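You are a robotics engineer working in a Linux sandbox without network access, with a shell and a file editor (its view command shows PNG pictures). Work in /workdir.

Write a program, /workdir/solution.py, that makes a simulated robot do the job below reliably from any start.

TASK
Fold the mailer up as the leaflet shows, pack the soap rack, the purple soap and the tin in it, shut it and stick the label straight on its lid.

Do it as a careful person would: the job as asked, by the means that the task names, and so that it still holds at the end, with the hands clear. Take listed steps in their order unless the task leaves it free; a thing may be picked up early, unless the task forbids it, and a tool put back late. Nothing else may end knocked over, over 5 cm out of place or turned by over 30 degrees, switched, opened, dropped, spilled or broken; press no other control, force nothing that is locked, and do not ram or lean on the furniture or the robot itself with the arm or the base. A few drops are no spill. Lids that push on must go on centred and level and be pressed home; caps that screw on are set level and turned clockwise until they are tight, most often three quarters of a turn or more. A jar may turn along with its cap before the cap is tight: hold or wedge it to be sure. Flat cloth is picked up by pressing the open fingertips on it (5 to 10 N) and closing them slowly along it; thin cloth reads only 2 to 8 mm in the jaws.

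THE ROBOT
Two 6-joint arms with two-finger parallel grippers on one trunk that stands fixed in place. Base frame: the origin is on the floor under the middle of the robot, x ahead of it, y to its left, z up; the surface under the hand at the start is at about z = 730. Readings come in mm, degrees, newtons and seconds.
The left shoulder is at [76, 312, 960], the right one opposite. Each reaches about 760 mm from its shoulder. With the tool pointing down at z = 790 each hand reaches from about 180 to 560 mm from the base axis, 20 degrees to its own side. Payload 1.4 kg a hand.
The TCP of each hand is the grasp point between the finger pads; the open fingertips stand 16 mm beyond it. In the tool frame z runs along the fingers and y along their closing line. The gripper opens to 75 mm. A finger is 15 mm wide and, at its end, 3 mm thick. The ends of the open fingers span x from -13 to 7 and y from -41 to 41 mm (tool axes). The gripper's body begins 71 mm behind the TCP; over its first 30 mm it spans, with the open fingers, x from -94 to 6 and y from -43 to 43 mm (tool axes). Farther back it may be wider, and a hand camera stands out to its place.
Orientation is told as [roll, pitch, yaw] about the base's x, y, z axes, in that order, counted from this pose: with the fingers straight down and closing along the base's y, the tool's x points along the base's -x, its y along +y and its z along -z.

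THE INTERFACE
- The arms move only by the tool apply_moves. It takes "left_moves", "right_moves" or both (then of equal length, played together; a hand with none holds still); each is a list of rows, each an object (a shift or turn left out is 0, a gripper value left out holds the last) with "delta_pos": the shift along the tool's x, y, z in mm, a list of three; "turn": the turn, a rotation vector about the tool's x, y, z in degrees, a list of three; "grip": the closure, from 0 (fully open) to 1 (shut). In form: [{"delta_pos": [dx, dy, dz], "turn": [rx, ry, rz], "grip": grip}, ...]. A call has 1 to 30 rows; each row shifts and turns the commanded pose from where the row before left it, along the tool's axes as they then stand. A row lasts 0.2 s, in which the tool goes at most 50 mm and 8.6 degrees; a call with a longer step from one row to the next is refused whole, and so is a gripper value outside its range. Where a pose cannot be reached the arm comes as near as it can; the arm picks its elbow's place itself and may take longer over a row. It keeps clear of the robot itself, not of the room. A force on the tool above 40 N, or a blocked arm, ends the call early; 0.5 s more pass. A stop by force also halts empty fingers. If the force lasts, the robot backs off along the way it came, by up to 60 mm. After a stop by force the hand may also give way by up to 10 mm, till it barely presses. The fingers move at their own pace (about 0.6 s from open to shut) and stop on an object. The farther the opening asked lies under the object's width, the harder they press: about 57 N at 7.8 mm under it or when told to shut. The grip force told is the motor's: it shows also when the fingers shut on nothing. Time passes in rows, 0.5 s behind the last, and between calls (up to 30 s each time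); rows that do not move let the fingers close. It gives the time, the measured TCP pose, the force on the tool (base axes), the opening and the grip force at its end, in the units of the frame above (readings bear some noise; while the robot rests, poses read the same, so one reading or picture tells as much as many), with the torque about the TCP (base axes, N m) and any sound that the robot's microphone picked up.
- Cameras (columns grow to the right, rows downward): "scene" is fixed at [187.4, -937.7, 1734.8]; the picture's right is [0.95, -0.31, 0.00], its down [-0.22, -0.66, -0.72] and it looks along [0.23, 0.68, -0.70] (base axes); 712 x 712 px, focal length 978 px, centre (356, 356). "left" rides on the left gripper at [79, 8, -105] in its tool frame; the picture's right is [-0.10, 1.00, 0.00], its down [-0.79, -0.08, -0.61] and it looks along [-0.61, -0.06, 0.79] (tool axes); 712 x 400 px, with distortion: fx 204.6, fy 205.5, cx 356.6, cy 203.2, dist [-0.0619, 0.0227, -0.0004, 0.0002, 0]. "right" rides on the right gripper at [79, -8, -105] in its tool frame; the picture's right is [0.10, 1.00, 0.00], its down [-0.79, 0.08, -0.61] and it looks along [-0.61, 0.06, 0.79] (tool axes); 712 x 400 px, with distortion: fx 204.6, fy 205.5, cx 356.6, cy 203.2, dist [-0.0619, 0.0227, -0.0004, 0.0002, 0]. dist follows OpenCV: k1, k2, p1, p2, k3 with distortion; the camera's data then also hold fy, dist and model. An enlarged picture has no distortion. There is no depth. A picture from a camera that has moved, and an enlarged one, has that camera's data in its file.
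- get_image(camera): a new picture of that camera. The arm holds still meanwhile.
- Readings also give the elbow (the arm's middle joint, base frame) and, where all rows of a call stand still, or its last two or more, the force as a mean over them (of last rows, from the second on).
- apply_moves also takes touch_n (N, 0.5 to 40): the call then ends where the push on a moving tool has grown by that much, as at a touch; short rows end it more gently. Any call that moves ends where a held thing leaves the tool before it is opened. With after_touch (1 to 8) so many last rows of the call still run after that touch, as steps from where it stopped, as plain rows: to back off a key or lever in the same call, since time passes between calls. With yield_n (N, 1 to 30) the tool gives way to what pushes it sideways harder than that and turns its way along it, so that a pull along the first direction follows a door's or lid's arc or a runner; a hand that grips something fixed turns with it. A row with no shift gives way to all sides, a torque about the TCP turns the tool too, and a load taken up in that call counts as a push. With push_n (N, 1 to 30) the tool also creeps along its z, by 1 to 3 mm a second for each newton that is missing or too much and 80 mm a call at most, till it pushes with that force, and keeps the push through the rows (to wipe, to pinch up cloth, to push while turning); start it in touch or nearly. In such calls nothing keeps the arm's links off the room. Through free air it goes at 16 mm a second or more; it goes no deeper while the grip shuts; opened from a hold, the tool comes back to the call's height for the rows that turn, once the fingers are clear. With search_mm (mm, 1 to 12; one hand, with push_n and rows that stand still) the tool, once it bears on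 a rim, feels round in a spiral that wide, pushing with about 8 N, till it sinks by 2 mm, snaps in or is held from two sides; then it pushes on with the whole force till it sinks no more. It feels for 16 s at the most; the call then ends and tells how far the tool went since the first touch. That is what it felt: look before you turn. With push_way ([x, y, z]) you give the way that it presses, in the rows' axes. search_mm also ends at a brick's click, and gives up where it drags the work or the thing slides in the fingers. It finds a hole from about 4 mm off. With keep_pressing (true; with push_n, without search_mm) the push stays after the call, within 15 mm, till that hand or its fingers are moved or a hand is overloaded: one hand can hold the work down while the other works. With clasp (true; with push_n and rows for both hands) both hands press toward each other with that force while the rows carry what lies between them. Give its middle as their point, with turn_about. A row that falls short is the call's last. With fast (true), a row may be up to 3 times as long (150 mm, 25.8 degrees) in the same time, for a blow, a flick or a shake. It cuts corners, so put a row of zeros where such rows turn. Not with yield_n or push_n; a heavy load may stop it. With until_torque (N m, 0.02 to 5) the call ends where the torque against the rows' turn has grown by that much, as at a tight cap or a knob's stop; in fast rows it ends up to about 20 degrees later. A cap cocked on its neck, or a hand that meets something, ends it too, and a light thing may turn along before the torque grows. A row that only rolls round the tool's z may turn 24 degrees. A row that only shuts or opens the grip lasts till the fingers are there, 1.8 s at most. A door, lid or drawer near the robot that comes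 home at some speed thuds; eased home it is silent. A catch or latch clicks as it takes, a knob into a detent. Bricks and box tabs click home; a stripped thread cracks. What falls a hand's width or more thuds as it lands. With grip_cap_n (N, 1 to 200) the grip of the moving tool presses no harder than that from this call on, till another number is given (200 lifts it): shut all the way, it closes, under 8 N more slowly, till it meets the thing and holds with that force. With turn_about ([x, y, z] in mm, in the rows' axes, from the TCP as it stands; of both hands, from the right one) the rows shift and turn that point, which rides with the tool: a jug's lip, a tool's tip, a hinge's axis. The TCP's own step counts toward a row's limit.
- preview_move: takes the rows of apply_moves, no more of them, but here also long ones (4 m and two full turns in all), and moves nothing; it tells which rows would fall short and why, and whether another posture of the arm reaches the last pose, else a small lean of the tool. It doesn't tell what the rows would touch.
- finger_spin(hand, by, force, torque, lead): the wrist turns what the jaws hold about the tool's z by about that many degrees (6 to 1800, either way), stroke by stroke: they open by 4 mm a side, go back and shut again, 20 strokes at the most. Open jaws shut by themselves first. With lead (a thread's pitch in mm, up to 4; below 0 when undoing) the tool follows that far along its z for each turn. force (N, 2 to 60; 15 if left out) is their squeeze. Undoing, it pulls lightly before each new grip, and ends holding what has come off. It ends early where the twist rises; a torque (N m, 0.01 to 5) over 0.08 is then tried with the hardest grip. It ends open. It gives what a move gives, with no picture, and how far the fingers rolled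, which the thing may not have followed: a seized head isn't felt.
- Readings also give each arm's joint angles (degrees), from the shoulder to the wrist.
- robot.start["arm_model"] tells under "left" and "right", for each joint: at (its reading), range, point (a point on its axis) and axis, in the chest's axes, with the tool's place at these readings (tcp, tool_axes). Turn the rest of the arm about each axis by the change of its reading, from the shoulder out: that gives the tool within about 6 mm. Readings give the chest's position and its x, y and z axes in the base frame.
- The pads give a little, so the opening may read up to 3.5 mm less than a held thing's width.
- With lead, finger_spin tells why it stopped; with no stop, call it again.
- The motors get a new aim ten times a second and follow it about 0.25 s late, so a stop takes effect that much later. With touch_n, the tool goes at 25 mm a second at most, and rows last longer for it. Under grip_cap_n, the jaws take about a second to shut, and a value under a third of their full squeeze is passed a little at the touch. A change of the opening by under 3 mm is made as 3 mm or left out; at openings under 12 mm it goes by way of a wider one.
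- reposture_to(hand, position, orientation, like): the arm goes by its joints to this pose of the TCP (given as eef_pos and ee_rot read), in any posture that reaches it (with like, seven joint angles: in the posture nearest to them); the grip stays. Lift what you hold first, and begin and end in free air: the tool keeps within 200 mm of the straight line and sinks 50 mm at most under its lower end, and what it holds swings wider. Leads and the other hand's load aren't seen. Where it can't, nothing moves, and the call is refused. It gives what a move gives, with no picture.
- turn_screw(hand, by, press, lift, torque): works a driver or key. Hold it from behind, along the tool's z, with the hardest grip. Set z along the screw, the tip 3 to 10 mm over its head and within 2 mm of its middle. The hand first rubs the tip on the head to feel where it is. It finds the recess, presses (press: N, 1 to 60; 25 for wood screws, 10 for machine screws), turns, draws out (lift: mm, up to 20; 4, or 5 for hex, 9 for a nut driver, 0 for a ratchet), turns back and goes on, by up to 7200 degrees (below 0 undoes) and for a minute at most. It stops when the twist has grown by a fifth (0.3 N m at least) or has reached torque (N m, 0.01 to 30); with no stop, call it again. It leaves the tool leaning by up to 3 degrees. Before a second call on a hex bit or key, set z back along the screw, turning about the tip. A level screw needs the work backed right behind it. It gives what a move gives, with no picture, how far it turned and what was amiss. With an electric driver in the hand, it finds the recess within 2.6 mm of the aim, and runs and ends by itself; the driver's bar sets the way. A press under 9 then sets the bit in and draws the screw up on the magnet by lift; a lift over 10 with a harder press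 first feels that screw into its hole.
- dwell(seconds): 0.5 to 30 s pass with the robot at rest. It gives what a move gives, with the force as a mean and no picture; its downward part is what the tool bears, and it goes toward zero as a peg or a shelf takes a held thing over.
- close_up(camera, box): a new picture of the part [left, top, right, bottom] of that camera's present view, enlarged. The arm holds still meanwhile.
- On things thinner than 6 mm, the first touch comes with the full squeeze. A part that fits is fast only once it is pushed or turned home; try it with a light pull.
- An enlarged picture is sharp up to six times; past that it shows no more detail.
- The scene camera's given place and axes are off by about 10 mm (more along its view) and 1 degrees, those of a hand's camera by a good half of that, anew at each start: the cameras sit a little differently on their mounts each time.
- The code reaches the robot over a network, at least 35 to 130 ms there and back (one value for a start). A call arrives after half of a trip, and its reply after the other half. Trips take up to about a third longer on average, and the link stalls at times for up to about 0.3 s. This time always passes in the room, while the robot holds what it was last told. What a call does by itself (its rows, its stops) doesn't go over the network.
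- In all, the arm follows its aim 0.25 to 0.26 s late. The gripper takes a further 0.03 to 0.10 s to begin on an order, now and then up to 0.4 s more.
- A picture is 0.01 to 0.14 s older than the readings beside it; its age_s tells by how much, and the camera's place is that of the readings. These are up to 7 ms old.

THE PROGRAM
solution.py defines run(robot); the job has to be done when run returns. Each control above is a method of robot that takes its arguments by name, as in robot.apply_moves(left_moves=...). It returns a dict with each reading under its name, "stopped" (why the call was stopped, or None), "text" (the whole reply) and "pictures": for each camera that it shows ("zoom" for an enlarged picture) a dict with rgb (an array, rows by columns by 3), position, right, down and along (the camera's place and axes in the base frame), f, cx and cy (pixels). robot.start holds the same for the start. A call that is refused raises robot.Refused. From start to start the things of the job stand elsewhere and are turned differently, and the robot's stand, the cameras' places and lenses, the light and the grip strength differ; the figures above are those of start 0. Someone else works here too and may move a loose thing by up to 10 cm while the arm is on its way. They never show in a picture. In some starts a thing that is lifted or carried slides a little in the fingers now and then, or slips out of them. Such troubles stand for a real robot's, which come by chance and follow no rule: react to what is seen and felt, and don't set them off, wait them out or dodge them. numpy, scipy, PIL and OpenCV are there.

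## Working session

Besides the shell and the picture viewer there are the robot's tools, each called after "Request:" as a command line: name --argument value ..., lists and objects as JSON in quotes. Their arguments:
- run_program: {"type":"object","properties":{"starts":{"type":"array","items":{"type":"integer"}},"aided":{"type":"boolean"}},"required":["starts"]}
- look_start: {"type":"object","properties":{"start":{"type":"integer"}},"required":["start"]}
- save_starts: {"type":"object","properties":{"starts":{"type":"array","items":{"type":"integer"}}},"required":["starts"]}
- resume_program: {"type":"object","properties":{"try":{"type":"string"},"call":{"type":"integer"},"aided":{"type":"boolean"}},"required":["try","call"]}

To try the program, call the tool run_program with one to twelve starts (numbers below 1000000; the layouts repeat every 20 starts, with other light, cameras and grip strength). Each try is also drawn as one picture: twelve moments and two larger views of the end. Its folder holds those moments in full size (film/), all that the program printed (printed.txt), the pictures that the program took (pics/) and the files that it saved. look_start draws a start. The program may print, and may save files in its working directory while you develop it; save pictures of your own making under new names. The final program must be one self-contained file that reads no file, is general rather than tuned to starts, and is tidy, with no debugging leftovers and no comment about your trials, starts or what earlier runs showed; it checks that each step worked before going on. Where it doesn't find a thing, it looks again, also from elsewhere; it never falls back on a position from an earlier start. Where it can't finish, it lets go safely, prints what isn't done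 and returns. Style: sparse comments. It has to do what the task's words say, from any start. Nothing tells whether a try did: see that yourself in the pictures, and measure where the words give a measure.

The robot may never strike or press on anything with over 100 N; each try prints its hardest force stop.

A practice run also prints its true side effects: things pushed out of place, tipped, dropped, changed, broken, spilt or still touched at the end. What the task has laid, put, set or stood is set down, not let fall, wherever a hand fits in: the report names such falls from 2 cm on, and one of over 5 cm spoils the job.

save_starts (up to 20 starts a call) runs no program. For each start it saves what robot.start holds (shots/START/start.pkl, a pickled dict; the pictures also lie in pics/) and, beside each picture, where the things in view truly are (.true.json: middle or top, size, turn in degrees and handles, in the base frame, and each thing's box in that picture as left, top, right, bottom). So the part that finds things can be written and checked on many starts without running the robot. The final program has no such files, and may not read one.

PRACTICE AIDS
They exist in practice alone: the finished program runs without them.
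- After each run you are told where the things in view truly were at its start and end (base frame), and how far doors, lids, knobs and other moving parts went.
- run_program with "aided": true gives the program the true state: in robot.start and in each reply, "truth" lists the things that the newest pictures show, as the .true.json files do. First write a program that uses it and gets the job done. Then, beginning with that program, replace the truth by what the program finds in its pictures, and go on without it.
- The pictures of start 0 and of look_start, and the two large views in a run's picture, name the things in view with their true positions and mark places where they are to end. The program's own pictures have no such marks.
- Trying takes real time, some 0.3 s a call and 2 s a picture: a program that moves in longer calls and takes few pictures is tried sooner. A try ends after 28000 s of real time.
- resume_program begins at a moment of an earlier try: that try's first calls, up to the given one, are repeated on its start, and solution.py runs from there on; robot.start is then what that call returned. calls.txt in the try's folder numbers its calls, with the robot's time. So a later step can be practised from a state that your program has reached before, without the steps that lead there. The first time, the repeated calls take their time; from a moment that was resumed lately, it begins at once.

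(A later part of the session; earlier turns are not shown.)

Request:
run_program --starts '[5003,7018,20014,31007,44410,90015,123402,250008,610012,777719]'

```text
start 5003: the program ran to its end; ended at 896 s after 570 calls; force stops 0; side effects: none; picture: runs/086_start5003/film.png
truly, at the start (base frame, mm): mailer middle [409.0, -107.0, 731.0], turned -120.0 degrees; soap rack middle [528.0, 260.0, 750.0], turned -92.0 degrees; mailer inside top [412.0, -109.0, 733.0], turned -120.0 degrees; purple soap middle [358.0, 258.0, 750.0], turned -85.0 degrees; tin middle [443.0, 259.0, 750.0], turned -99.0 degrees; label middle [436.0, -388.0, 806.0], turned -94.0 degrees; order board middle [443.0, 259.0, 736.0], turned -89.0 degrees; mailer left front ear middle [390.0, 18.0, 731.0], turned to -0.0 degrees (shut 90.0, open 0.0); mailer left inner wall middle [504.0, 60.0, 731.0], turned to -0.0 degrees (shut 90.0, open 0.0); mailer left wall top middle [486.0, 28.0, 731.0], turned to -0.0 degrees (shut 90.0, open 0.0); mailer left outer wall middle [467.0, -5.0, 731.0], turned to -0.0 degrees (shut 90.0, open 0.0); mailer right inner wall middle [313.0, -275.0, 731.0], turned to -0.0 degrees (shut 90.0, open 0.0); label feeder middle [472.0, -391.0, 767.0], turned -94.0 degrees; mailer front wall middle [339.0, -68.0, 731.0], turned to -0.0 degrees (shut 90.0, open 0.0); mailer right wall top middle [331.0, -243.0, 731.0], turned to -0.0 degrees (shut 90.0, open 0.0); mailer right outer wall middle [350.0, -210.0, 731.0], turned to -0.0 degrees (shut 90.0, open 0.0)
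truly, at the end (base frame, mm): mailer middle [401.0, 48.0, 731.0], turned -101.0 degrees; mailer inside top [405.0, 47.0, 733.0], turned -101.0 degrees; purple soap middle [405.0, 46.0, 757.0], turned -12.0 degrees; tin middle [402.0, 47.0, 774.0], turned -116.0 degrees; label middle [395.0, 25.0, 800.0], turned -102.0 degrees; label feeder middle [472.0, -391.0, 767.0], turned -95.0 degrees; order board middle [443.0, 259.0, 736.0], turned -89.0 degrees; mailer left wall top middle [416.0, 126.0, 800.0], turned to 90.7 degrees (shut 90.0, open 0.0); mailer left front ear middle [391.0, 131.0, 765.0], turned to 89.4 degrees (shut 90.0, open 0.0); mailer left outer wall middle [417.0, 130.0, 766.0], turned to 89.6 degrees (shut 90.0, open 0.0); mailer left inner wall middle [415.0, 123.0, 767.0], turned to 88.7 degrees (shut 90.0, open 0.0); mailer left lid wing middle [417.0, 117.0, 774.0], turned to 92.1 degrees (shut 90.0, open 0.0); mailer right wall top middle [385.0, -31.0, 801.0], turned to 88.1 degrees (shut 90.0, open 0.0); mailer lid middle [401.0, 48.0, 798.0], turned to 91.5 degrees (shut 90.0, open 0.0); mailer front wall middle [356.0, 57.0, 766.0], turned to 89.3 degrees (shut 90.0, open 0.0); mailer tuck flap middle [358.0, 56.0, 766.0], turned to 88.1 degrees (shut 90.0, open 0.0)
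truly, parts that move: mailer left front ear turns from 90 (shut) to 0 (open) degrees: -0 at the start, -1.2 to 146.9 on the way, 89.4 at the end; mailer left inner wall turns from 90 (shut) to 0 (open) degrees: -0 at the start, -0 to 110.6 on the way, 88.7 at the end; mailer left wall top turns from 90 (shut) to 0 (open) degrees: -0 at the start, -0 to 100 on the way, 90.7 at the end; mailer left outer wall turns from 90 (shut) to 0 (open) degrees: -0 at the start, -1.8 to 90.4 on the way, 89.6 at the end; mailer right inner wall turns from 90 (shut) to 0 (open) degrees: -0 at the start, -0 to 107.4 on the way, 91.3 at the end; mailer front wall turns from 90 (shut) to 0 (open) degrees: -0 at the start, -7 to 140 on the way, 89.3 at the end; mailer right wall top turns from 90 (shut) to 0 (open) degrees: -0 at the start, -0 to 98.2 on the way, 88.1 at the end; mailer right outer wall turns from 90 (shut) to 0 (open) degrees: -0 at the start, -1.8 to 90.4 on the way, 89.6 at the end

start 7018: the program ran to its end; ended at 868 s after 556 calls; force stops 0; side effects: none; picture: runs/086_start7018/film.png
truly, at the start (base frame, mm): mailer middle [411.0, -66.0, 731.0], turned -124.0 degrees; soap rack middle [540.0, 249.0, 750.0], turned -92.0 degrees; mailer inside top [415.0, -68.0, 733.0], turned -124.0 degrees; purple soap middle [370.0, 247.0, 750.0], turned -85.0 degrees; tin middle [455.0, 248.0, 750.0], turned -99.0 degrees; label middle [465.0, -386.0, 806.0], turned -102.0 degrees; mailer right outer wall middle [345.0, -163.0, 731.0], turned to -0.0 degrees (shut 90.0, open 0.0); mailer right wall top middle [324.0, -195.0, 731.0], turned to -0.0 degrees (shut 90.0, open 0.0); mailer right back ear middle [420.0, -192.0, 731.0],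 turned to 0.0 degrees (shut 90.0, open 0.0); mailer right front ear middle [290.0, -104.0, 731.0], turned to -0.0 degrees (shut 90.0, open 0.0); mailer right inner wall middle [303.0, -225.0, 731.0], turned to -0.0 degrees (shut 90.0, open 0.0); mailer back wall middle [478.0, -111.0, 731.0], turned to -0.0 degrees (shut 90.0, open 0.0); mailer front wall middle [345.0, -21.0, 731.0], turned to -0.0 degrees (shut 90.0, open 0.0); mailer right lid wing middle [487.0, -234.0, 731.0], turned to 0.0 degrees (shut 90.0, open 0.0); mailer lid middle [542.0, -155.0, 731.0], turned to -0.0 degrees (shut 90.0, open 0.0); mailer left back ear middle [532.0, -27.0, 731.0], turned to 0.0 degrees (shut 90.0, open 0.0)
truly, at the end (base frame, mm): mailer middle [377.0, 29.0, 731.0], turned -106.0 degrees; mailer inside top [381.0, 28.0, 733.0], turned -106.0 degrees; purple soap middle [385.0, 32.0, 757.0], turned -18.0 degrees; tin middle [383.0, 31.0, 774.0], turned -117.0 degrees; label middle [371.0, 7.0, 800.0], turned -106.0 degrees; order board middle [455.0, 248.0, 736.0], turned -89.0 degrees; mailer left wall top middle [399.0, 106.0, 800.0], turned to 93.0 degrees (shut 90.0, open 0.0); mailer left front ear middle [374.0, 114.0, 765.0], turned to 89.4 degrees (shut 90.0, open 0.0); label feeder middle [502.0, -393.0, 767.0], turned -102.0 degrees; mailer left outer wall middle [400.0, 110.0, 766.0], turned to 89.6 degrees (shut 90.0, open 0.0); mailer left inner wall middle [398.0, 103.0, 767.0], turned to 86.4 degrees (shut 90.0, open 0.0); mailer left lid wing middle [399.0, 96.0, 774.0], turned to 93.3 degrees (shut 90.0, open 0.0); mailer right wall top middle [355.0, -48.0, 800.0], turned to 94.4 degrees (shut 90.0, open 0.0); mailer lid middle [377.0, 29.0, 799.0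], turned to 91.4 degrees (shut 90.0, open 0.0); mailer front wall middle [333.0, 42.0, 766.0], turned to 89.3 degrees (shut 90.0, open 0.0); mailer tuck flap middle [335.0, 41.0, 766.0], turned to 88.2 degrees (shut 90.0, open 0.0)
truly, parts that move: mailer right outer wall turns from 90 (shut) to 0 (open) degrees: -0 at the start, -1.9 to 90.4 on the way, 89.6 at the end; mailer right wall top turns from 90 (shut) to 0 (open) degrees: -0 at the start, -0 to 98.2 on the way, 94.4 at the end; mailer right back ear turns from 90 (shut) to 0 (open) degrees: 0 at the start, -1.3 to 143 on the way, 89.4 at the end; mailer right front ear turns from 90 (shut) to 0 (open) degrees: -0 at the start, -10.1 to 161.1 on the way, 89.4 at the end; mailer right inner wall turns from 90 (shut) to 0 (open) degrees: -0 at the start, -0 to 110.3 on the way, 85 at the end; mailer back wall turns from 90 (shut) to 0 (open) degrees: -0 at the start, -1.4 to 135.5 on the way, 91.1 at the end; mailer front wall turns from 90 (shut) to 0 (open) degrees: -0 at the start, -5.2 to 140.3 on the way, 89.3 at the end; mailer right lid wing turns from 90 (shut) to 0 (open) degrees: 0 at the start, -1.3 to 156.5 on the way, 91.3 at the end

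start 20014: the program ran to its end; ended at 925 s after 565 calls; force stops 0; side effects: none; picture: runs/086_start20014/film.png
truly, at the start (base frame, mm): mailer middle [430.0, -55.0, 731.0], turned -83.0 degrees; soap rack middle [552.0, 253.0, 750.0], turned -90.0 degrees; mailer inside top [434.0, -54.0, 733.0], turned -83.0 degrees; purple soap middle [382.0, 245.0, 750.0], turned -83.0 degrees; tin middle [467.0, 249.0, 750.0], turned -97.0 degrees; label middle [453.0, -390.0, 806.0], turned -90.0 degrees; mailer left inner wall middle [407.0, 137.0, 731.0], turned to 0.0 degrees (shut 90.0, open 0.0); mailer left wall top middle [411.0, 100.0, 731.0], turned to 0.0 degrees (shut 90.0, open 0.0); order board middle [467.0, 249.0, 736.0], turned -87.0 degrees; mailer left outer wall middle [416.0, 63.0, 731.0], turned to -0.0 degrees (shut 90.0, open 0.0); mailer left front ear middle [340.0, 35.0, 731.0], turned to -0.0 degrees (shut 90.0, open 0.0); mailer left back ear middle [496.0, 54.0, 731.0], turned to 0.0 degrees (shut 90.0, open 0.0); label feeder middle [490.0, -390.0, 767.0], turned -90.0 degrees; mailer front wall middle [351.0, -64.0, 731.0], turned to -0.0 degrees (shut 90.0, open 0.0); mailer left lid wing middle [574.0, 61.0, 731.0], turned to 0.0 degrees (shut 90.0, open 0.0); mailer back wall middle [510.0, -45.0, 731.0], turned to -0.0 degrees (shut 90.0, open 0.0)
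truly, at the end (base frame, mm): mailer middle [381.0, 54.0, 731.0], turned -102.0 degrees; mailer inside top [385.0, 53.0, 733.0], turned -102.0 degrees; purple soap middle [388.0, 55.0, 757.0], turned -11.0 degrees; tin middle [387.0, 57.0, 774.0], turned -113.0 degrees; label middle [377.0, 29.0, 800.0], turned -102.0 degrees; label feeder middle [490.0, -390.0, 767.0], turned -90.0 degrees; mailer left wall top middle [397.0, 132.0, 800.0], turned to 91.6 degrees (shut 90.0, open 0.0); mailer left front ear middle [372.0, 137.0, 765.0], turned to 89.4 degrees (shut 90.0, open 0.0); order board middle [467.0, 249.0, 736.0], turned -87.0 degrees; mailer left outer wall middle [398.0, 135.0, 766.0], turned to 89.6 degrees (shut 90.0, open 0.0); mailer left inner wall middle [397.0, 128.0, 767.0], turned to 87.8 degrees (shut 90.0, open 0.0); mailer left lid wing middle [398.0, 122.0, 774.0], turned to 93.5 degrees (shut 90.0, open 0.0); mailer lid middle [382.0, 54.0, 799.0], turned to 91.4 degrees (shut 90.0, open 0.0); mailer front wall middle [336.0, 63.0, 766.0], turned to 89.3 degrees (shut 90.0, open 0.0); mailer tuck flap middle [339.0, 62.0, 766.0], turned to 88.2 degrees (shut 90.0, open 0.0); mailer right wall top middle [365.0, -25.0, 801.0], turned to 89.7 degrees (shut 90.0, open 0.0)
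truly, parts that move: mailer left inner wall turns from 90 (shut) to 0 (open) degrees: 0 at the start, 0 to 109.7 on the way, 87.8 at the end; mailer left wall top turns from 90 (shut) to 0 (open) degrees: 0 at the start, 0 to 99.3 on the way, 91.6 at the end; mailer left outer wall turns from 90 (shut) to 0 (open) degrees: -0 at the start, -1.9 to 90.4 on the way, 89.6 at the end; mailer left front ear turns from 90 (shut) to 0 (open) degrees: -0 at the start, -1.2 to 143.9 on the way, 89.4 at the end; mailer left back ear turns from 90 (shut) to 0 (open) degrees: 0 at the start, -2.3 to 141.5 on the way, 89.4 at the end; mailer front wall turns from 90 (shut) to 0 (open) degrees: -0 at the start, -5.7 to 140.1 on the way, 89.3 at the end; mailer left lid wing turns from 90 (shut) to 0 (open) degrees: 0 at the start, -10.5 to 161.2 on the way, 93.5 at the end; mailer back wall turns from 90 (shut) to 0 (open) degrees: -0 at the start, -1.8 to 136.3 on the way, 91.1 at the end

start 31007: the program ran to its end; ended at 897 s after 551 calls; force stops 0; side effects: none; picture: runs/086_start31007/film.png
truly, at the start (base frame, mm): mailer middle [374.0, -87.0, 731.0], turned -58.0 degrees; soap rack middle [539.0, 243.0, 750.0], turned -97.0 degrees; mailer inside top [378.0, -85.0, 733.0], turned -58.0 degrees; purple soap middle [369.0, 256.0, 750.0], turned -90.0 degrees; tin middle [454.0, 250.0, 750.0], turned -104.0 degrees; label middle [451.0, -395.0, 806.0], turned -88.0 degrees; mailer front wall middle [306.0, -128.0, 731.0], turned to -0.0 degrees (shut 90.0, open 0.0); mailer left front ear middle [255.0, -43.0, 731.0], turned to -0.0 degrees (shut 90.0, open 0.0); mailer right front ear middle [360.0, -213.0, 731.0], turned to -0.0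 degrees (shut 90.0, open 0.0); mailer left inner wall middle [273.0, 77.0, 731.0], turned to -0.0 degrees (shut 90.0, open 0.0); order board middle [454.0, 250.0, 736.0], turned -94.0 degrees; mailer left back ear middle [389.0, 39.0, 731.0], turned to 0.0 degrees (shut 90.0, open 0.0); mailer left lid wing middle [457.0, 78.0, 731.0], turned to 0.0 degrees (shut 90.0, open 0.0); mailer left wall top middle [293.0, 46.0, 731.0], turned to -0.0 degrees (shut 90.0, open 0.0); mailer left outer wall middle [312.0, 14.0, 731.0], turned to -0.0 degrees (shut 90.0, open 0.0); mailer right outer wall middle [436.0, -187.0, 731.0], turned to -0.0 degrees (shut 90.0, open 0.0)
truly, at the end (base frame, mm): mailer middle [375.0, 45.0, 731.0], turned -110.0 degrees; mailer inside top [379.0, 44.0, 733.0], turned -110.0 degrees; purple soap middle [381.0, 42.0, 757.0], turned -20.0 degrees; tin middle [382.0, 44.0, 774.0], turned -124.0 degrees; label middle [366.0, 25.0, 800.0], turned -109.0 degrees; mailer left wall top middle [402.0, 121.0, 800.0], turned to 93.8 degrees (shut 90.0, open 0.0); order board middle [454.0, 250.0, 736.0], turned -94.0 degrees; label feeder middle [488.0, -394.0, 767.0], turned -88.0 degrees; mailer left front ear middle [377.0, 130.0, 765.0], turned to 89.4 degrees (shut 90.0, open 0.0); mailer left outer wall middle [403.0, 124.0, 766.0], turned to 89.6 degrees (shut 90.0, open 0.0); mailer left lid wing middle [402.0, 113.0, 774.0], turned to 89.1 degrees (shut 90.0, open 0.0); mailer left inner wall middle [401.0, 117.0, 766.0], turned to 85.6 degrees (shut 90.0, open 0.0); mailer front wall middle [332.0, 61.0, 766.0], turned to 89.3 degrees (shut 90.0, open 0.0); mailer tuck flap middle [335.0, 60.0, 766.0], turned to 88.2 degrees (shut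 90.0, open 0.0); mailer lid middle [375.0, 45.0, 799.0], turned to 91.4 degrees (shut 90.0, open 0.0); mailer right wall top middle [348.0, -30.0, 800.0], turned to 93.8 degrees (shut 90.0, open 0.0)
truly, parts that move: mailer front wall turns from 90 (shut) to 0 (open) degrees: -0 at the start, -6.7 to 139.8 on the way, 89.3 at the end; mailer left front ear turns from 90 (shut) to 0 (open) degrees: -0 at the start, -1.1 to 151 on the way, 89.4 at the end; mailer right front ear turns from 90 (shut) to 0 (open) degrees: -0 at the start, -9 to 152.9 on the way, 89.4 at the end; mailer left inner wall turns from 90 (shut) to 0 (open) degrees: -0 at the start, -0 to 108.8 on the way, 85.6 at the end; mailer left back ear turns from 90 (shut) to 0 (open) degrees: 0 at the start, -5.3 to 144.3 on the way, 89.4 at the end; mailer left lid wing turns from 90 (shut) to 0 (open) degrees: 0 at the start, -10.6 to 147.6 on the way, 89.1 at the end; mailer left wall top turns from 90 (shut) to 0 (open) degrees: -0 at the start, -0 to 98.5 on the way, 93.8 at the end; mailer left outer wall turns from 90 (shut) to 0 (open) degrees: -0 at the start, -1.8 to 90.4 on the way, 89.6 at the end

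start 44410: the program ran to its end; ended at 906 s after 564 calls; force stops 0; side effects: none; picture: runs/086_start44410/film.png
truly, at the start (base frame, mm): mailer middle [411.0, -102.0, 731.0], turned -58.0 degrees; soap rack middle [549.0, 253.0, 750.0], turned -96.0 degrees; mailer inside top [415.0, -100.0, 733.0], turned -58.0 degrees; purple soap middle [379.0, 263.0, 750.0], turned -89.0 degrees; tin middle [464.0, 258.0, 750.0], turned -103.0 degrees; label middle [453.0, -390.0, 806.0], turned -90.0 degrees; mailer front wall middle [343.0, -144.0, 731.0], turned to -0.0 degrees (shut 90.0, open 0.0); mailer right front ear middle [397.0, -229.0, 731.0], turned to -0.0 degrees (shut 90.0, open 0.0); mailer right outer wall middle [473.0, -203.0, 731.0], turned to -0.0 degrees (shut 90.0, open 0.0); mailer left front ear middle [292.0, -59.0, 731.0], turned to -0.0 degrees (shut 90.0, open 0.0); mailer right wall top middle [493.0, -235.0, 731.0], turned to -0.0 degrees (shut 90.0, open 0.0); mailer back wall middle [480.0, -60.0, 731.0], turned to -0.0 degrees (shut 90.0, open 0.0); mailer left outer wall middle [349.0, -2.0, 731.0], turned to -0.0 degrees (shut 90.0, open 0.0); mailer right back ear middle [530.0, -146.0, 731.0], turned to 0.0 degrees (shut 90.0, open 0.0); mailer right inner wall middle [512.0, -267.0, 731.0], turned to -0.0 degrees (shut 90.0, open 0.0); mailer left wall top middle [329.0, 30.0, 731.0], turned to -0.0 degrees (shut 90.0, open 0.0)
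truly, at the end (base frame, mm): mailer middle [383.0, 49.0, 731.0], turned -102.0 degrees; mailer inside top [387.0, 48.0, 733.0], turned -102.0 degrees; purple soap middle [388.0, 51.0, 757.0], turned -13.0 degrees; tin middle [397.0, 50.0, 774.0], turned -122.0 degrees; label middle [379.0, 25.0, 800.0], turned -102.0 degrees; label feeder middle [490.0, -390.0, 767.0], turned -90.0 degrees; mailer left wall top middle [400.0, 127.0, 800.0], turned to 91.4 degrees (shut 90.0, open 0.0); mailer left front ear middle [375.0, 132.0, 765.0], turned to 89.4 degrees (shut 90.0, open 0.0); order board middle [464.0, 258.0, 736.0], turned -93.0 degrees; mailer left outer wall middle [401.0, 130.0, 766.0], turned to 89.6 degrees (shut 90.0, open 0.0); mailer left lid wing middle [401.0, 118.0, 774.0], turned to 89.7 degrees (shut 90.0, open 0.0); mailer left inner wall middle [399.0, 123.0, 767.0], turned to 88.0 degrees (shut 90.0, open 0.0); mailer lid middle [384.0, 48.0, 799.0], turned to 91.4 degrees (shut 90.0, open 0.0); mailer front wall middle [338.0, 58.0, 766.0], turned to 89.3 degrees (shut 90.0, open 0.0); mailer tuck flap middle [341.0, 58.0, 766.0], turned to 88.2 degrees (shut 90.0, open 0.0); mailer right wall top middle [366.0, -30.0, 800.0], turned to 93.3 degrees (shut 90.0, open 0.0)
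truly, parts that move: mailer front wall turns from 90 (shut) to 0 (open) degrees: -0 at the start, -5.8 to 139.4 on the way, 89.3 at the end; mailer right front ear turns from 90 (shut) to 0 (open) degrees: -0 at the start, -7.4 to 152.3 on the way, 89.4 at the end; mailer right outer wall turns from 90 (shut) to 0 (open) degrees: -0 at the start, -1.9 to 90.4 on the way, 89.6 at the end; mailer left front ear turns from 90 (shut) to 0 (open) degrees: -0 at the start, -1.2 to 144.9 on the way, 89.4 at the end; mailer right wall top turns from 90 (shut) to 0 (open) degrees: -0 at the start, -0 to 99.7 on the way, 93.3 at the end; mailer back wall turns from 90 (shut) to 0 (open) degrees: -0 at the start, -2.6 to 138.7 on the way, 91.1 at the end; mailer left outer wall turns from 90 (shut) to 0 (open) degrees: -0 at the start, -1.7 to 90.4 on the way, 89.6 at the end; mailer right back ear turns from 90 (shut) to 0 (open) degrees: 0 at the start, -1.4 to 151.6 on the way, 89.4 at the end

start 90015: the program ran to its end; ended at 960 s after 596 calls; force stops 0; side effects: none; picture: runs/086_start90015/film.png
truly, at the start (base frame, mm): mailer middle [451.0, -86.0, 731.0], turned -121.0 degrees; soap rack middle [550.0, 240.0, 750.0], turned -97.0 degrees; mailer inside top [455.0, -88.0, 733.0], turned -121.0 degrees; purple soap middle [380.0, 253.0, 750.0], turned -90.0 degrees; tin middle [465.0, 246.0, 750.0], turned -104.0 degrees; label middle [453.0, -390.0, 806.0], turned -90.0 degrees; order board middle [465.0, 246.0, 736.0], turned -94.0 degrees; mailer left front ear middle [436.0, 40.0, 731.0], turned to -0.0 degrees (shut 90.0, open 0.0); label feeder middle [490.0, -390.0, 767.0], turned -90.0 degrees; mailer left wall top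 middle [532.0, 47.0, 731.0], turned to -0.0 degrees (shut 90.0, open 0.0); mailer left inner wall middle [551.0, 79.0, 731.0], turned to -0.0 degrees (shut 90.0, open 0.0); mailer front wall middle [383.0, -45.0, 731.0], turned to -0.0 degrees (shut 90.0, open 0.0); mailer left outer wall middle [512.0, 15.0, 731.0], turned to -0.0 degrees (shut 90.0, open 0.0); mailer right inner wall middle [351.0, -251.0, 731.0], turned to -0.0 degrees (shut 90.0, open 0.0); mailer right wall top middle [371.0, -220.0, 731.0], turned to -0.0 degrees (shut 90.0, open 0.0); mailer left back ear middle [570.0, -41.0, 731.0], turned to 0.0 degrees (shut 90.0, open 0.0)
truly, at the end (base frame, mm): mailer middle [390.0, 25.0, 731.0], turned -102.0 degrees; purple soap middle [394.0, 29.0, 757.0], turned -17.0 degrees; tin middle [380.0, 34.0, 774.0], turned -111.0 degrees; label middle [383.0, 2.0, 800.0], turned -102.0 degrees; label feeder middle [490.0, -390.0, 767.0], turned -90.0 degrees; order board middle [465.0, 246.0, 736.0], turned -94.0 degrees; mailer left wall top middle [407.0, 103.0, 800.0], turned to 91.0 degrees (shut 90.0, open 0.0); mailer left front ear middle [382.0, 109.0, 765.0], turned to 89.4 degrees (shut 90.0, open 0.0); mailer left outer wall middle [408.0, 106.0, 766.0], turned to 89.6 degrees (shut 90.0, open 0.0); mailer left inner wall middle [406.0, 99.0, 767.0], turned to 88.4 degrees (shut 90.0, open 0.0); mailer left lid wing middle [408.0, 94.0, 774.0], turned to 91.7 degrees (shut 90.0, open 0.0); mailer right wall top middle [373.0, -53.0, 800.0], turned to 93.6 degrees (shut 90.0, open 0.0); mailer right outer wall middle [372.0, -57.0, 766.0], turned to 89.6 degrees (shut 90.0, open 0.0); mailer lid middle [390.0, 25.0, 798.0], turned to 91.5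 degrees (shut 90.0, open 0.0); mailer front wall middle [345.0, 35.0, 766.0], turned to 89.3 degrees (shut 90.0, open 0.0); mailer tuck flap middle [348.0, 34.0, 766.0], turned to 88.1 degrees (shut 90.0, open 0.0)
truly, parts that move: mailer left front ear turns from 90 (shut) to 0 (open) degrees: -0 at the start, -1.2 to 151.2 on the way, 89.4 at the end; mailer left wall top turns from 90 (shut) to 0 (open) degrees: -0 at the start, -0 to 100.1 on the way, 91 at the end; mailer left inner wall turns from 90 (shut) to 0 (open) degrees: -0 at the start, -0 to 106 on the way, 88.4 at the end; mailer front wall turns from 90 (shut) to 0 (open) degrees: -0 at the start, -6.6 to 140.3 on the way, 89.3 at the end; mailer left outer wall turns from 90 (shut) to 0 (open) degrees: -0 at the start, -1.7 to 90.4 on the way, 89.6 at the end; mailer right inner wall turns from 90 (shut) to 0 (open) degrees: -0 at the start, -0 to 109.9 on the way, 85.8 at the end; mailer right wall top turns from 90 (shut) to 0 (open) degrees: -0 at the start, -0 to 98.2 on the way, 93.6 at the end; mailer left back ear turns from 90 (shut) to 0 (open) degrees: 0 at the start, -1.3 to 140.7 on the way, 89.4 at the end

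start 123402: the program ran to its end; ended at 867 s after 565 calls; force stops 0; side effects: none; picture: runs/086_start123402/film.png
truly, at the start (base frame, mm): mailer middle [404.0, -31.0, 731.0], turned -61.0 degrees; soap rack middle [529.0, 230.0, 750.0], turned -105.0 degrees; mailer inside top [408.0, -29.0, 733.0], turned -61.0 degrees; purple soap middle [363.0, 267.0, 750.0], turned -98.0 degrees; tin middle [446.0, 249.0, 750.0], turned -112.0 degrees; label middle [453.0, -390.0, 806.0], turned -90.0 degrees; label feeder middle [490.0, -390.0, 767.0], turned -90.0 degrees; mailer right front ear middle [385.0, -157.0, 731.0], turned to -0.0 degrees (shut 90.0, open 0.0); order board middle [446.0, 249.0, 736.0], turned -102.0 degrees; mailer right inner wall middle [498.0, -199.0, 731.0], turned to -0.0 degrees (shut 90.0, open 0.0); mailer right wall top middle [480.0, -167.0, 731.0], turned to -0.0 degrees (shut 90.0, open 0.0); mailer right outer wall middle [462.0, -134.0, 731.0], turned to -0.0 degrees (shut 90.0, open 0.0); mailer left inner wall middle [310.0, 137.0, 731.0], turned to 0.0 degrees (shut 90.0, open 0.0); mailer front wall middle [335.0, -70.0, 731.0], turned to -0.0 degrees (shut 90.0, open 0.0)
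truly, at the end (base frame, mm): mailer middle [385.0, 47.0, 731.0], turned -101.0 degrees; mailer inside top [389.0, 46.0, 733.0], turned -101.0 degrees; purple soap middle [390.0, 51.0, 757.0], turned -12.0 degrees; tin middle [404.0, 47.0, 774.0], turned -127.0 degrees; label middle [380.0, 26.0, 800.0], turned -102.0 degrees; mailer left wall top middle [400.0, 126.0, 800.0], turned to 91.7 degrees (shut 90.0, open 0.0); order board middle [446.0, 249.0, 736.0], turned -102.0 degrees; label feeder middle [490.0, -390.0, 767.0], turned -90.0 degrees; mailer left front ear middle [374.0, 131.0, 765.0], turned to 89.4 degrees (shut 90.0, open 0.0); mailer left outer wall middle [401.0, 129.0, 766.0], turned to 89.6 degrees (shut 90.0, open 0.0); mailer left lid wing middle [401.0, 117.0, 774.0], turned to 91.1 degrees (shut 90.0, open 0.0); mailer left inner wall middle [399.0, 122.0, 767.0], turned to 87.7 degrees (shut 90.0, open 0.0); mailer lid middle [385.0, 47.0, 798.0], turned to 91.5 degrees (shut 90.0, open 0.0); mailer right wall top middle [370.0, -32.0, 800.0], turned to 93.9 degrees (shut 90.0, open 0.0); mailer front wall middle [340.0, 56.0, 766.0], turned to 89.3 degrees (shut 90.0, open 0.0); mailer tuck flap middle [343.0, 55.0, 766.0], turned to 88.1 degrees (shut 90.0, open 0.0)
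truly, parts that move: mailer right front ear turns from 90 (shut) to 0 (open) degrees: -0 at the start, -9 to 154.5 on the way, 89.4 at the end; mailer right inner wall turns from 90 (shut) to 0 (open) degrees: -0 at the start, -0 to 110.6 on the way, 85.5 at the end; mailer right wall top turns from 90 (shut) to 0 (open) degrees: -0 at the start, -0 to 98.2 on the way, 93.9 at the end; mailer right outer wall turns from 90 (shut) to 0 (open) degrees: -0 at the start, -2 to 90.3 on the way, 89.6 at the end; mailer left inner wall turns from 90 (shut) to 0 (open) degrees: 0 at the start, 0 to 110 on the way, 87.7 at the end; mailer front wall turns from 90 (shut) to 0 (open) degrees: -0 at the start, -6.4 to 140 on the way, 89.3 at the end; mailer left wall top turns from 90 (shut) to 0 (open) degrees: 0 at the start, 0 to 98.5 on the way, 91.7 at the end; mailer left outer wall turns from 90 (shut) to 0 (open) degrees: -0 at the start, -1.8 to 90.4 on the way, 89.6 at the end

start 250008: the program ran to its end; ended at 692 s after 446 calls; force stops 0; side effects: none; picture: runs/086_start250008/film.png
truly, at the start (base frame, mm): mailer middle [418.0, -85.0, 731.0], turned -84.0 degrees; soap rack middle [563.0, 266.0, 750.0], turned -88.0 degrees; mailer inside top [422.0, -85.0, 733.0], turned -84.0 degrees; purple soap middle [394.0, 252.0, 750.0], turned -81.0 degrees; tin middle [479.0, 259.0, 750.0], turned -95.0 degrees; label middle [437.0, -385.0, 806.0], turned -100.0 degrees; mailer left inner wall middle [397.0, 106.0, 731.0], turned to -0.0 degrees (shut 90.0, open 0.0); mailer left wall top middle [401.0, 70.0, 731.0], turned to -0.0 degrees (shut 90.0, open 0.0); order board middle [479.0, 259.0, 736.0], turned -85.0 degrees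; mailer left outer wall middle [405.0, 32.0, 731.0], turned to -0.0 degrees (shut 90.0, open 0.0); mailer front wall middle [339.0, -94.0, 731.0], turned to -0.0 degrees (shut 90.0, open 0.0); mailer left front ear middle [329.0, 5.0, 731.0], turned to -0.0 degrees (shut 90.0, open 0.0); mailer right front ear middle [351.0, -193.0, 731.0], turned to -0.0 degrees (shut 90.0, open 0.0); mailer left back ear middle [485.0, 22.0, 731.0], turned to 0.0 degrees (shut 90.0, open 0.0); mailer right outer wall middle [431.0, -203.0, 731.0], turned to -0.0 degrees (shut 90.0, open 0.0); mailer right wall top middle [435.0, -240.0, 731.0], turned to -0.0 degrees (shut 90.0, open 0.0)
truly, at the end (base frame, mm): mailer middle [396.0, 38.0, 731.0], turned -105.0 degrees; soap rack middle [555.0, 267.0, 767.0], turned -91.0 degrees; mailer inside top [400.0, 37.0, 733.0], turned -105.0 degrees; purple soap middle [394.0, 252.0, 750.0], turned -81.0 degrees; tin middle [479.0, 259.0, 750.0], turned -95.0 degrees; label middle [437.0, -385.0, 806.0], turned -100.0 degrees; label feeder middle [473.0, -392.0, 767.0], turned -100.0 degrees; mailer left wall top middle [417.0, 115.0, 800.0], turned to 94.3 degrees (shut 90.0, open 0.0); order board middle [479.0, 259.0, 736.0], turned -85.0 degrees; mailer left front ear middle [392.0, 122.0, 764.0], turned to 89.4 degrees (shut 90.0, open 0.0); mailer left lid wing middle [466.0, 93.0, 849.0], turned to 90.1 degrees (shut 90.0, open 0.0); mailer left outer wall middle [418.0, 118.0, 766.0], turned to 89.6 degrees (shut 90.0, open 0.0); mailer left inner wall middle [416.0, 111.0, 766.0], turned to 85.1 degrees (shut 90.0, open 0.0); mailer left back ear middle [442.0, 108.0, 764.0], turned to 89.4 degrees (shut 90.0, open 0.0);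 mailer right lid wing middle [427.0, -46.0, 849.0], turned to 90.7 degrees (shut 90.0, open 0.0); mailer front wall middle [352.0, 50.0, 766.0], turned to 89.6 degrees (shut 90.0, open 0.0)
truly, parts that move: mailer left inner wall turns from 90 (shut) to 0 (open) degrees: -0 at the start, -0 to 110.4 on the way, 85.1 at the end; mailer left wall top turns from 90 (shut) to 0 (open) degrees: -0 at the start, -0 to 100.1 on the way, 94.3 at the end; mailer left outer wall turns from 90 (shut) to 0 (open) degrees: -0 at the start, -1.8 to 90.4 on the way, 89.6 at the end; mailer front wall turns from 90 (shut) to 0 (open) degrees: -0 at the start, -4.6 to 140.1 on the way, 89.6 at the end; mailer left front ear turns from 90 (shut) to 0 (open) degrees: -0 at the start, -1.2 to 150.3 on the way, 89.4 at the end; mailer right front ear turns from 90 (shut) to 0 (open) degrees: -0 at the start, -9.4 to 157.4 on the way, 89.4 at the end; mailer left back ear turns from 90 (shut) to 0 (open) degrees: 0 at the start, -3.3 to 139.7 on the way, 89.4 at the end; mailer right outer wall turns from 90 (shut) to 0 (open) degrees: -0 at the start, -1.9 to 90.4 on the way, 89.6 at the end
Stopped because the soap rack cannot be found. Not done: packing the soap rack, packing the purple soap, packing the tin, tucking the flap in, pressing the lid home, taking the label, bringing the label to the lid, laying the label on, pressing the label on, checking the lid, clearing the hands

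start 610012: the program ran to its end; ended at 446 s after 259 calls; force stops 0; side effects: none; picture: runs/086_start610012/film.png
truly, at the start (base frame, mm): mailer middle [468.0, -43.0, 731.0], turned -87.0 degrees; soap rack middle [541.0, 250.0, 750.0], turned -94.0 degrees; mailer inside top [472.0, -43.0, 733.0], turned -87.0 degrees; purple soap middle [371.0, 252.0, 750.0], turned -87.0 degrees; tin middle [456.0, 251.0, 750.0], turned -101.0 degrees; label middle [453.0, -390.0, 806.0], turned -90.0 degrees; mailer right front ear middle [395.0, -147.0, 731.0], turned to -0.0 degrees (shut 90.0, open 0.0); mailer front wall middle [388.0, -47.0, 731.0], turned to -0.0 degrees (shut 90.0, open 0.0); mailer right outer wall middle [475.0, -161.0, 731.0], turned to -0.0 degrees (shut 90.0, open 0.0); mailer left front ear middle [384.0, 52.0, 731.0], turned to -0.0 degrees (shut 90.0, open 0.0); mailer right wall top middle [477.0, -198.0, 731.0], turned to -0.0 degrees (shut 90.0, open 0.0); mailer right inner wall middle [479.0, -235.0, 731.0], turned to -0.0 degrees (shut 90.0, open 0.0); mailer left outer wall middle [461.0, 75.0, 731.0], turned to -0.0 degrees (shut 90.0, open 0.0); mailer right back ear middle [552.0, -138.0, 731.0], turned to 0.0 degrees (shut 90.0, open 0.0); mailer back wall middle [548.0, -38.0, 731.0], turned to -0.0 degrees (shut 90.0, open 0.0); mailer left wall top middle [459.0, 113.0, 731.0], turned to 0.0 degrees (shut 90.0, open 0.0)
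truly, at the end (base frame, mm): mailer middle [377.0, -79.0, 732.0], turned -77.0 degrees; soap rack middle [541.0, 250.0, 750.0], turned -94.0 degrees; mailer inside top [381.0, -79.0, 733.0], turned -77.0 degrees; purple soap middle [371.0, 252.0, 750.0], turned -87.0 degrees; tin middle [456.0, 251.0, 750.0], turned -101.0 degrees; label middle [453.0, -390.0, 806.0], turned -90.0 degrees; mailer right front ear middle [355.0, -187.0, 764.0], turned to -1.0 degrees (shut 90.0, open 0.0); mailer right inner wall middle [421.0, -267.0, 734.0], turned to 1.2 degrees (shut 90.0, open 0.0); mailer right wall top middle [413.0, -231.0, 732.0], turned to 1.2 degrees (shut 90.0, open 0.0); mailer right outer wall middle [404.0, -194.0, 732.0], turned to 0.6 degrees (shut 90.0, open 0.0); label feeder middle [490.0, -390.0, 767.0], turned -90.0 degrees; order board middle [456.0, 251.0, 736.0], turned -91.0 degrees; mailer right back ear middle [461.0, -162.0, 760.0], turned to -1.1 degrees (shut 90.0, open 0.0); mailer front wall middle [332.0, -90.0, 766.0], turned to 88.9 degrees (shut 90.0, open 0.0); mailer right lid wing middle [513.0, -147.0, 814.0], turned to -1.0 degrees (shut 90.0, open 0.0); mailer back wall middle [439.0, -65.0, 761.0], turned to 59.6 degrees (shut 90.0, open 0.0)
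truly, parts that move: mailer right front ear turns from 90 (shut) to 0 (open) degrees: -0 at the start, -10.1 to 0.5 on the way, -1 at the end; mailer front wall turns from 90 (shut) to 0 (open) degrees: -0 at the start, -4.8 to 140.5 on the way, 88.9 at the end; mailer right outer wall turns from 90 (shut) to 0 (open) degrees: -0 at the start, -2.1 to 3 on the way, 0.6 at the end; mailer left front ear turns from 90 (shut) to 0 (open) degrees: -0 at the start, -1.2 to 149.4 on the way, 89.4 at the end; mailer right wall top turns from 90 (shut) to 0 (open) degrees: -0 at the start, -0 to 3.3 on the way, 1.2 at the end; mailer right inner wall turns from 90 (shut) to 0 (open) degrees: -0 at the start, -0 to 1.2 on the way, 1.2 at the end; mailer left outer wall turns from 90 (shut) to 0 (open) degrees: -0 at the start, -1.9 to 90.4 on the way, 89.6 at the end; mailer right back ear turns from 90 (shut) to 0 (open) degrees: 0 at the start, -2.4 to 0 on the way, -1.1 at the end
Stopped because the left hand does not hold the wing. Not done: locking the back wall, changing hands, moving the mailer left, the right front ear, the right back ear, the right wall, turning the mailer, the tuck flap, the right wing, changing hands again, turning the mailer back, the left wing, setting the mailer ready, letting the mailer go, packing the soap rack, packing the purple soap, packing the tin, tucking the flap in, pressing the lid home, taking the label, bringing the label to the lid, laying the label on, pressing the label on, checking the lid, clearing the hands

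start 777719: the program ran to its end; ended at 929 s after 579 calls; force stops 0; side effects: none; picture: runs/086_start777719/film.png
truly, at the start (base frame, mm): mailer middle [466.0, -96.0, 731.0], turned -93.0 degrees; soap rack middle [545.0, 260.0, 750.0], turned -93.0 degrees; mailer inside top [470.0, -96.0, 733.0], turned -93.0 degrees; purple soap middle [375.0, 260.0, 750.0], turned -86.0 degrees; tin middle [460.0, 260.0, 750.0], turned -100.0 degrees; label middle [463.0, -400.0, 806.0], turned -77.0 degrees; mailer left front ear middle [392.0, 7.0, 731.0], turned to -0.0 degrees (shut 90.0, open 0.0); mailer left inner wall middle [475.0, 97.0, 731.0], turned to -0.0 degrees (shut 90.0, open 0.0); mailer left wall top middle [473.0, 60.0, 731.0], turned to -0.0 degrees (shut 90.0, open 0.0); mailer left outer wall middle [472.0, 22.0, 731.0], turned to -0.0 degrees (shut 90.0, open 0.0); order board middle [460.0, 260.0, 736.0], turned -90.0 degrees; mailer front wall middle [387.0, -92.0, 731.0], turned to -0.0 degrees (shut 90.0, open 0.0); label feeder middle [499.0, -392.0, 767.0], turned -77.0 degrees; mailer left back ear middle [549.0, 0.0, 731.0], turned to 0.0 degrees (shut 90.0, open 0.0); mailer right inner wall middle [458.0, -288.0, 731.0], turned to -0.0 degrees (shut 90.0, open 0.0); mailer right wall top middle [459.0, -252.0, 731.0], turned to -0.0 degrees (shut 90.0, open 0.0)
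truly, at the end (base frame, mm): mailer middle [374.0, 48.0, 731.0], turned -102.0 degrees; mailer inside top [378.0, 47.0, 733.0], turned -102.0 degrees; purple soap middle [377.0, 50.0, 757.0], turned -13.0 degrees; tin middle [376.0, 51.0, 774.0], turned -116.0 degrees; label middle [369.0, 25.0, 800.0], turned -101.0 degrees; mailer left wall top middle [391.0, 126.0, 800.0], turned to 92.4 degrees (shut 90.0, open 0.0); mailer left front ear middle [365.0, 132.0, 765.0], turned to 89.4 degrees (shut 90.0, open 0.0); order board middle [460.0, 260.0, 736.0], turned -90.0 degrees; label feeder middle [499.0, -392.0, 767.0], turned -77.0 degrees; mailer left outer wall middle [392.0, 129.0, 766.0], turned to 89.6 degrees (shut 90.0, open 0.0); mailer left lid wing middle [392.0, 118.0, 774.0], turned to 89.1 degrees (shut 90.0, open 0.0); mailer left inner wall middle [390.0, 122.0, 767.0], turned to 87.0 degrees (shut 90.0, open 0.0); mailer lid middle [374.0, 48.0, 798.0], turned to 91.5 degrees (shut 90.0, open 0.0); mailer front wall middle [329.0, 57.0, 766.0], turned to 89.3 degrees (shut 90.0, open 0.0); mailer tuck flap middle [332.0, 57.0, 766.0], turned to 88.1 degrees (shut 90.0, open 0.0); mailer right wall top middle [357.0, -31.0, 800.0], turned to 94.6 degrees (shut 90.0, open 0.0)
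truly, parts that move: mailer left front ear turns from 90 (shut) to 0 (open) degrees: -0 at the start, -1.2 to 152.1 on the way, 89.4 at the end; mailer left inner wall turns from 90 (shut) to 0 (open) degrees: -0 at the start, -0 to 108.9 on the way, 87 at the end; mailer left wall top turns from 90 (shut) to 0 (open) degrees: -0 at the start, -0 to 100.1 on the way, 92.4 at the end; mailer left outer wall turns from 90 (shut) to 0 (open) degrees: -0 at the start, -1.7 to 90.4 on the way, 89.6 at the end; mailer front wall turns from 90 (shut) to 0 (open) degrees: -0 at the start, -7.5 to 140.5 on the way, 89.3 at the end; mailer left back ear turns from 90 (shut) to 0 (open) degrees: 0 at the start, -0.8 to 139.6 on the way, 89.4 at the end; mailer right inner wall turns from 90 (shut) to 0 (open) degrees: -0 at the start, -0 to 104.9 on the way, 84.8 at the end; mailer right wall top turns from 90 (shut) to 0 (open) degrees: -0 at the start, -0 to 98.1 on the way, 94.6 at the end
```

```bash
cd /workdir
ls runs/086_start250008/pics | grep png | tail -22 | tr '\n' ' '; echo; tail -50 runs/086_start250008/calls.txt | awk '{printf "%s:%s:%s ",$1,$2,substr($4,1,5)}'; echo; ls runs/086_start610012/pics | grep png | tail -16 | tr '\n' ' '; echo; tail -85 runs/086_start610012/calls.txt | awk '{printf "%s:%s:%s ",$1,$2,substr($4,1,5)}'
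```

```text
423_left.png 438_left.png 439_zoom.png 441_left.png 442_zoom.png 444_left.png 445_zoom.png 447_zoom.png 458_left.png 459_zoom.png 461_left.png 462_zoom.png 464_left.png 465_zoom.png 467_zoom.png 478_left.png 479_zoom.png 481_left.png 482_zoom.png 484_left.png 485_zoom.png 487_zoom.png 
397:634.2:get_i 398:635.2:close 399:636.8:apply 400:636.9:close 401:638.5:apply 402:640.0:apply 403:641.1:apply 404:643.3:apply 405:644.7:apply 406:646.2:apply 407:647.2:apply 408:648.5:apply 409:650.5:apply 410:650.5:get_i 411:651.5:close 412:653.0:apply 413:653.1:get_i 414:654.0:close 415:655.9:apply 416:656.0:get_i 417:657.0:close 418:658.6:apply 419:658.7:close 420:660.3:apply 421:661.9:apply 422:662.9:apply 423:665.1:apply 424:666.5:apply 425:668.1:apply 426:669.1:apply 427:670.3:apply 428:672.3:apply 429:672.4:get_i 430:673.4:close 431:674.9:apply 432:675.0:get_i 433:675.9:close 434:677.7:apply 435:677.8:get_i 436:678.8:close 437:680.4:apply 438:680.5:close 439:682.1:apply 440:683.7:apply 441:684.7:apply 442:686.9:apply 443:688.3:apply 444:689.9:apply 445:690.9:apply 446:692.0:apply 
044_right.png 048_zoom.png 050_zoom.png 053_right.png 062_zoom.png 077_right.png 128_zoom.png 151_zoom.png 177_zoom.png 184_zoom.png 204_zoom.png 248_zoom.png 255_zoom.png 265_zoom.png 275_zoom.png 285_zoom.png 
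175:295.3:apply 176:297.7:apply 177:298.9:apply 178:300.2:apply 179:301.5:apply 180:302.7:apply 181:303.6:apply 182:305.7:apply 183:306.9:apply 184:308.2:apply 185:309.4:apply 186:310.7:apply 187:311.8:apply 188:312.6:apply 189:313.8:apply 190:314.7:apply 191:317.1:apply 192:318.2:apply 193:319.7:apply 194:320.9:apply 195:322.8:apply 196:325.0:apply 197:327.1:apply 198:328.4:apply 199:329.6:apply 200:331.5:apply 201:334.0:apply 202:336.2:apply 203:337.5:apply 204:338.9:apply 205:342.8:apply 206:343.8:apply 207:344.6:apply 208:345.5:apply 209:347.6:apply 210:349.6:apply 211:352.9:apply 212:353.0:close 213:354.4:apply 214:356.0:apply 215:356.9:apply 216:357.7:apply 217:360.1:apply 218:361.6:apply 219:361.7:close 220:365.9:apply 221:368.0:apply 222:369.6:apply 223:371.1:apply 224:372.9:apply 225:374.4:apply 226:377.4:apply 227:380.9:apply 228:381.0:close 229:385.5:apply 230:387.6:apply 231:389.2:apply 232:390.7:apply 233:392.3:apply 234:393.8:apply 235:396.8:apply 236:400.3:apply 237:400.4:close 238:405.0:apply 239:407.0:apply 240:408.6:apply 241:410.1:apply 242:411.7:apply 243:413.2:apply 244:416.2:apply 245:419.7:apply 246:419.8:close 247:424.5:apply 248:426.6:apply 249:428.3:apply 250:429.7:apply 251:431.4:apply 252:432.8:apply 253:435.9:apply 254:437.1:apply 255:438.4:apply 256:439.9:apply 257:441.5:apply 258:442.9:apply 259:446.0:apply 
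```

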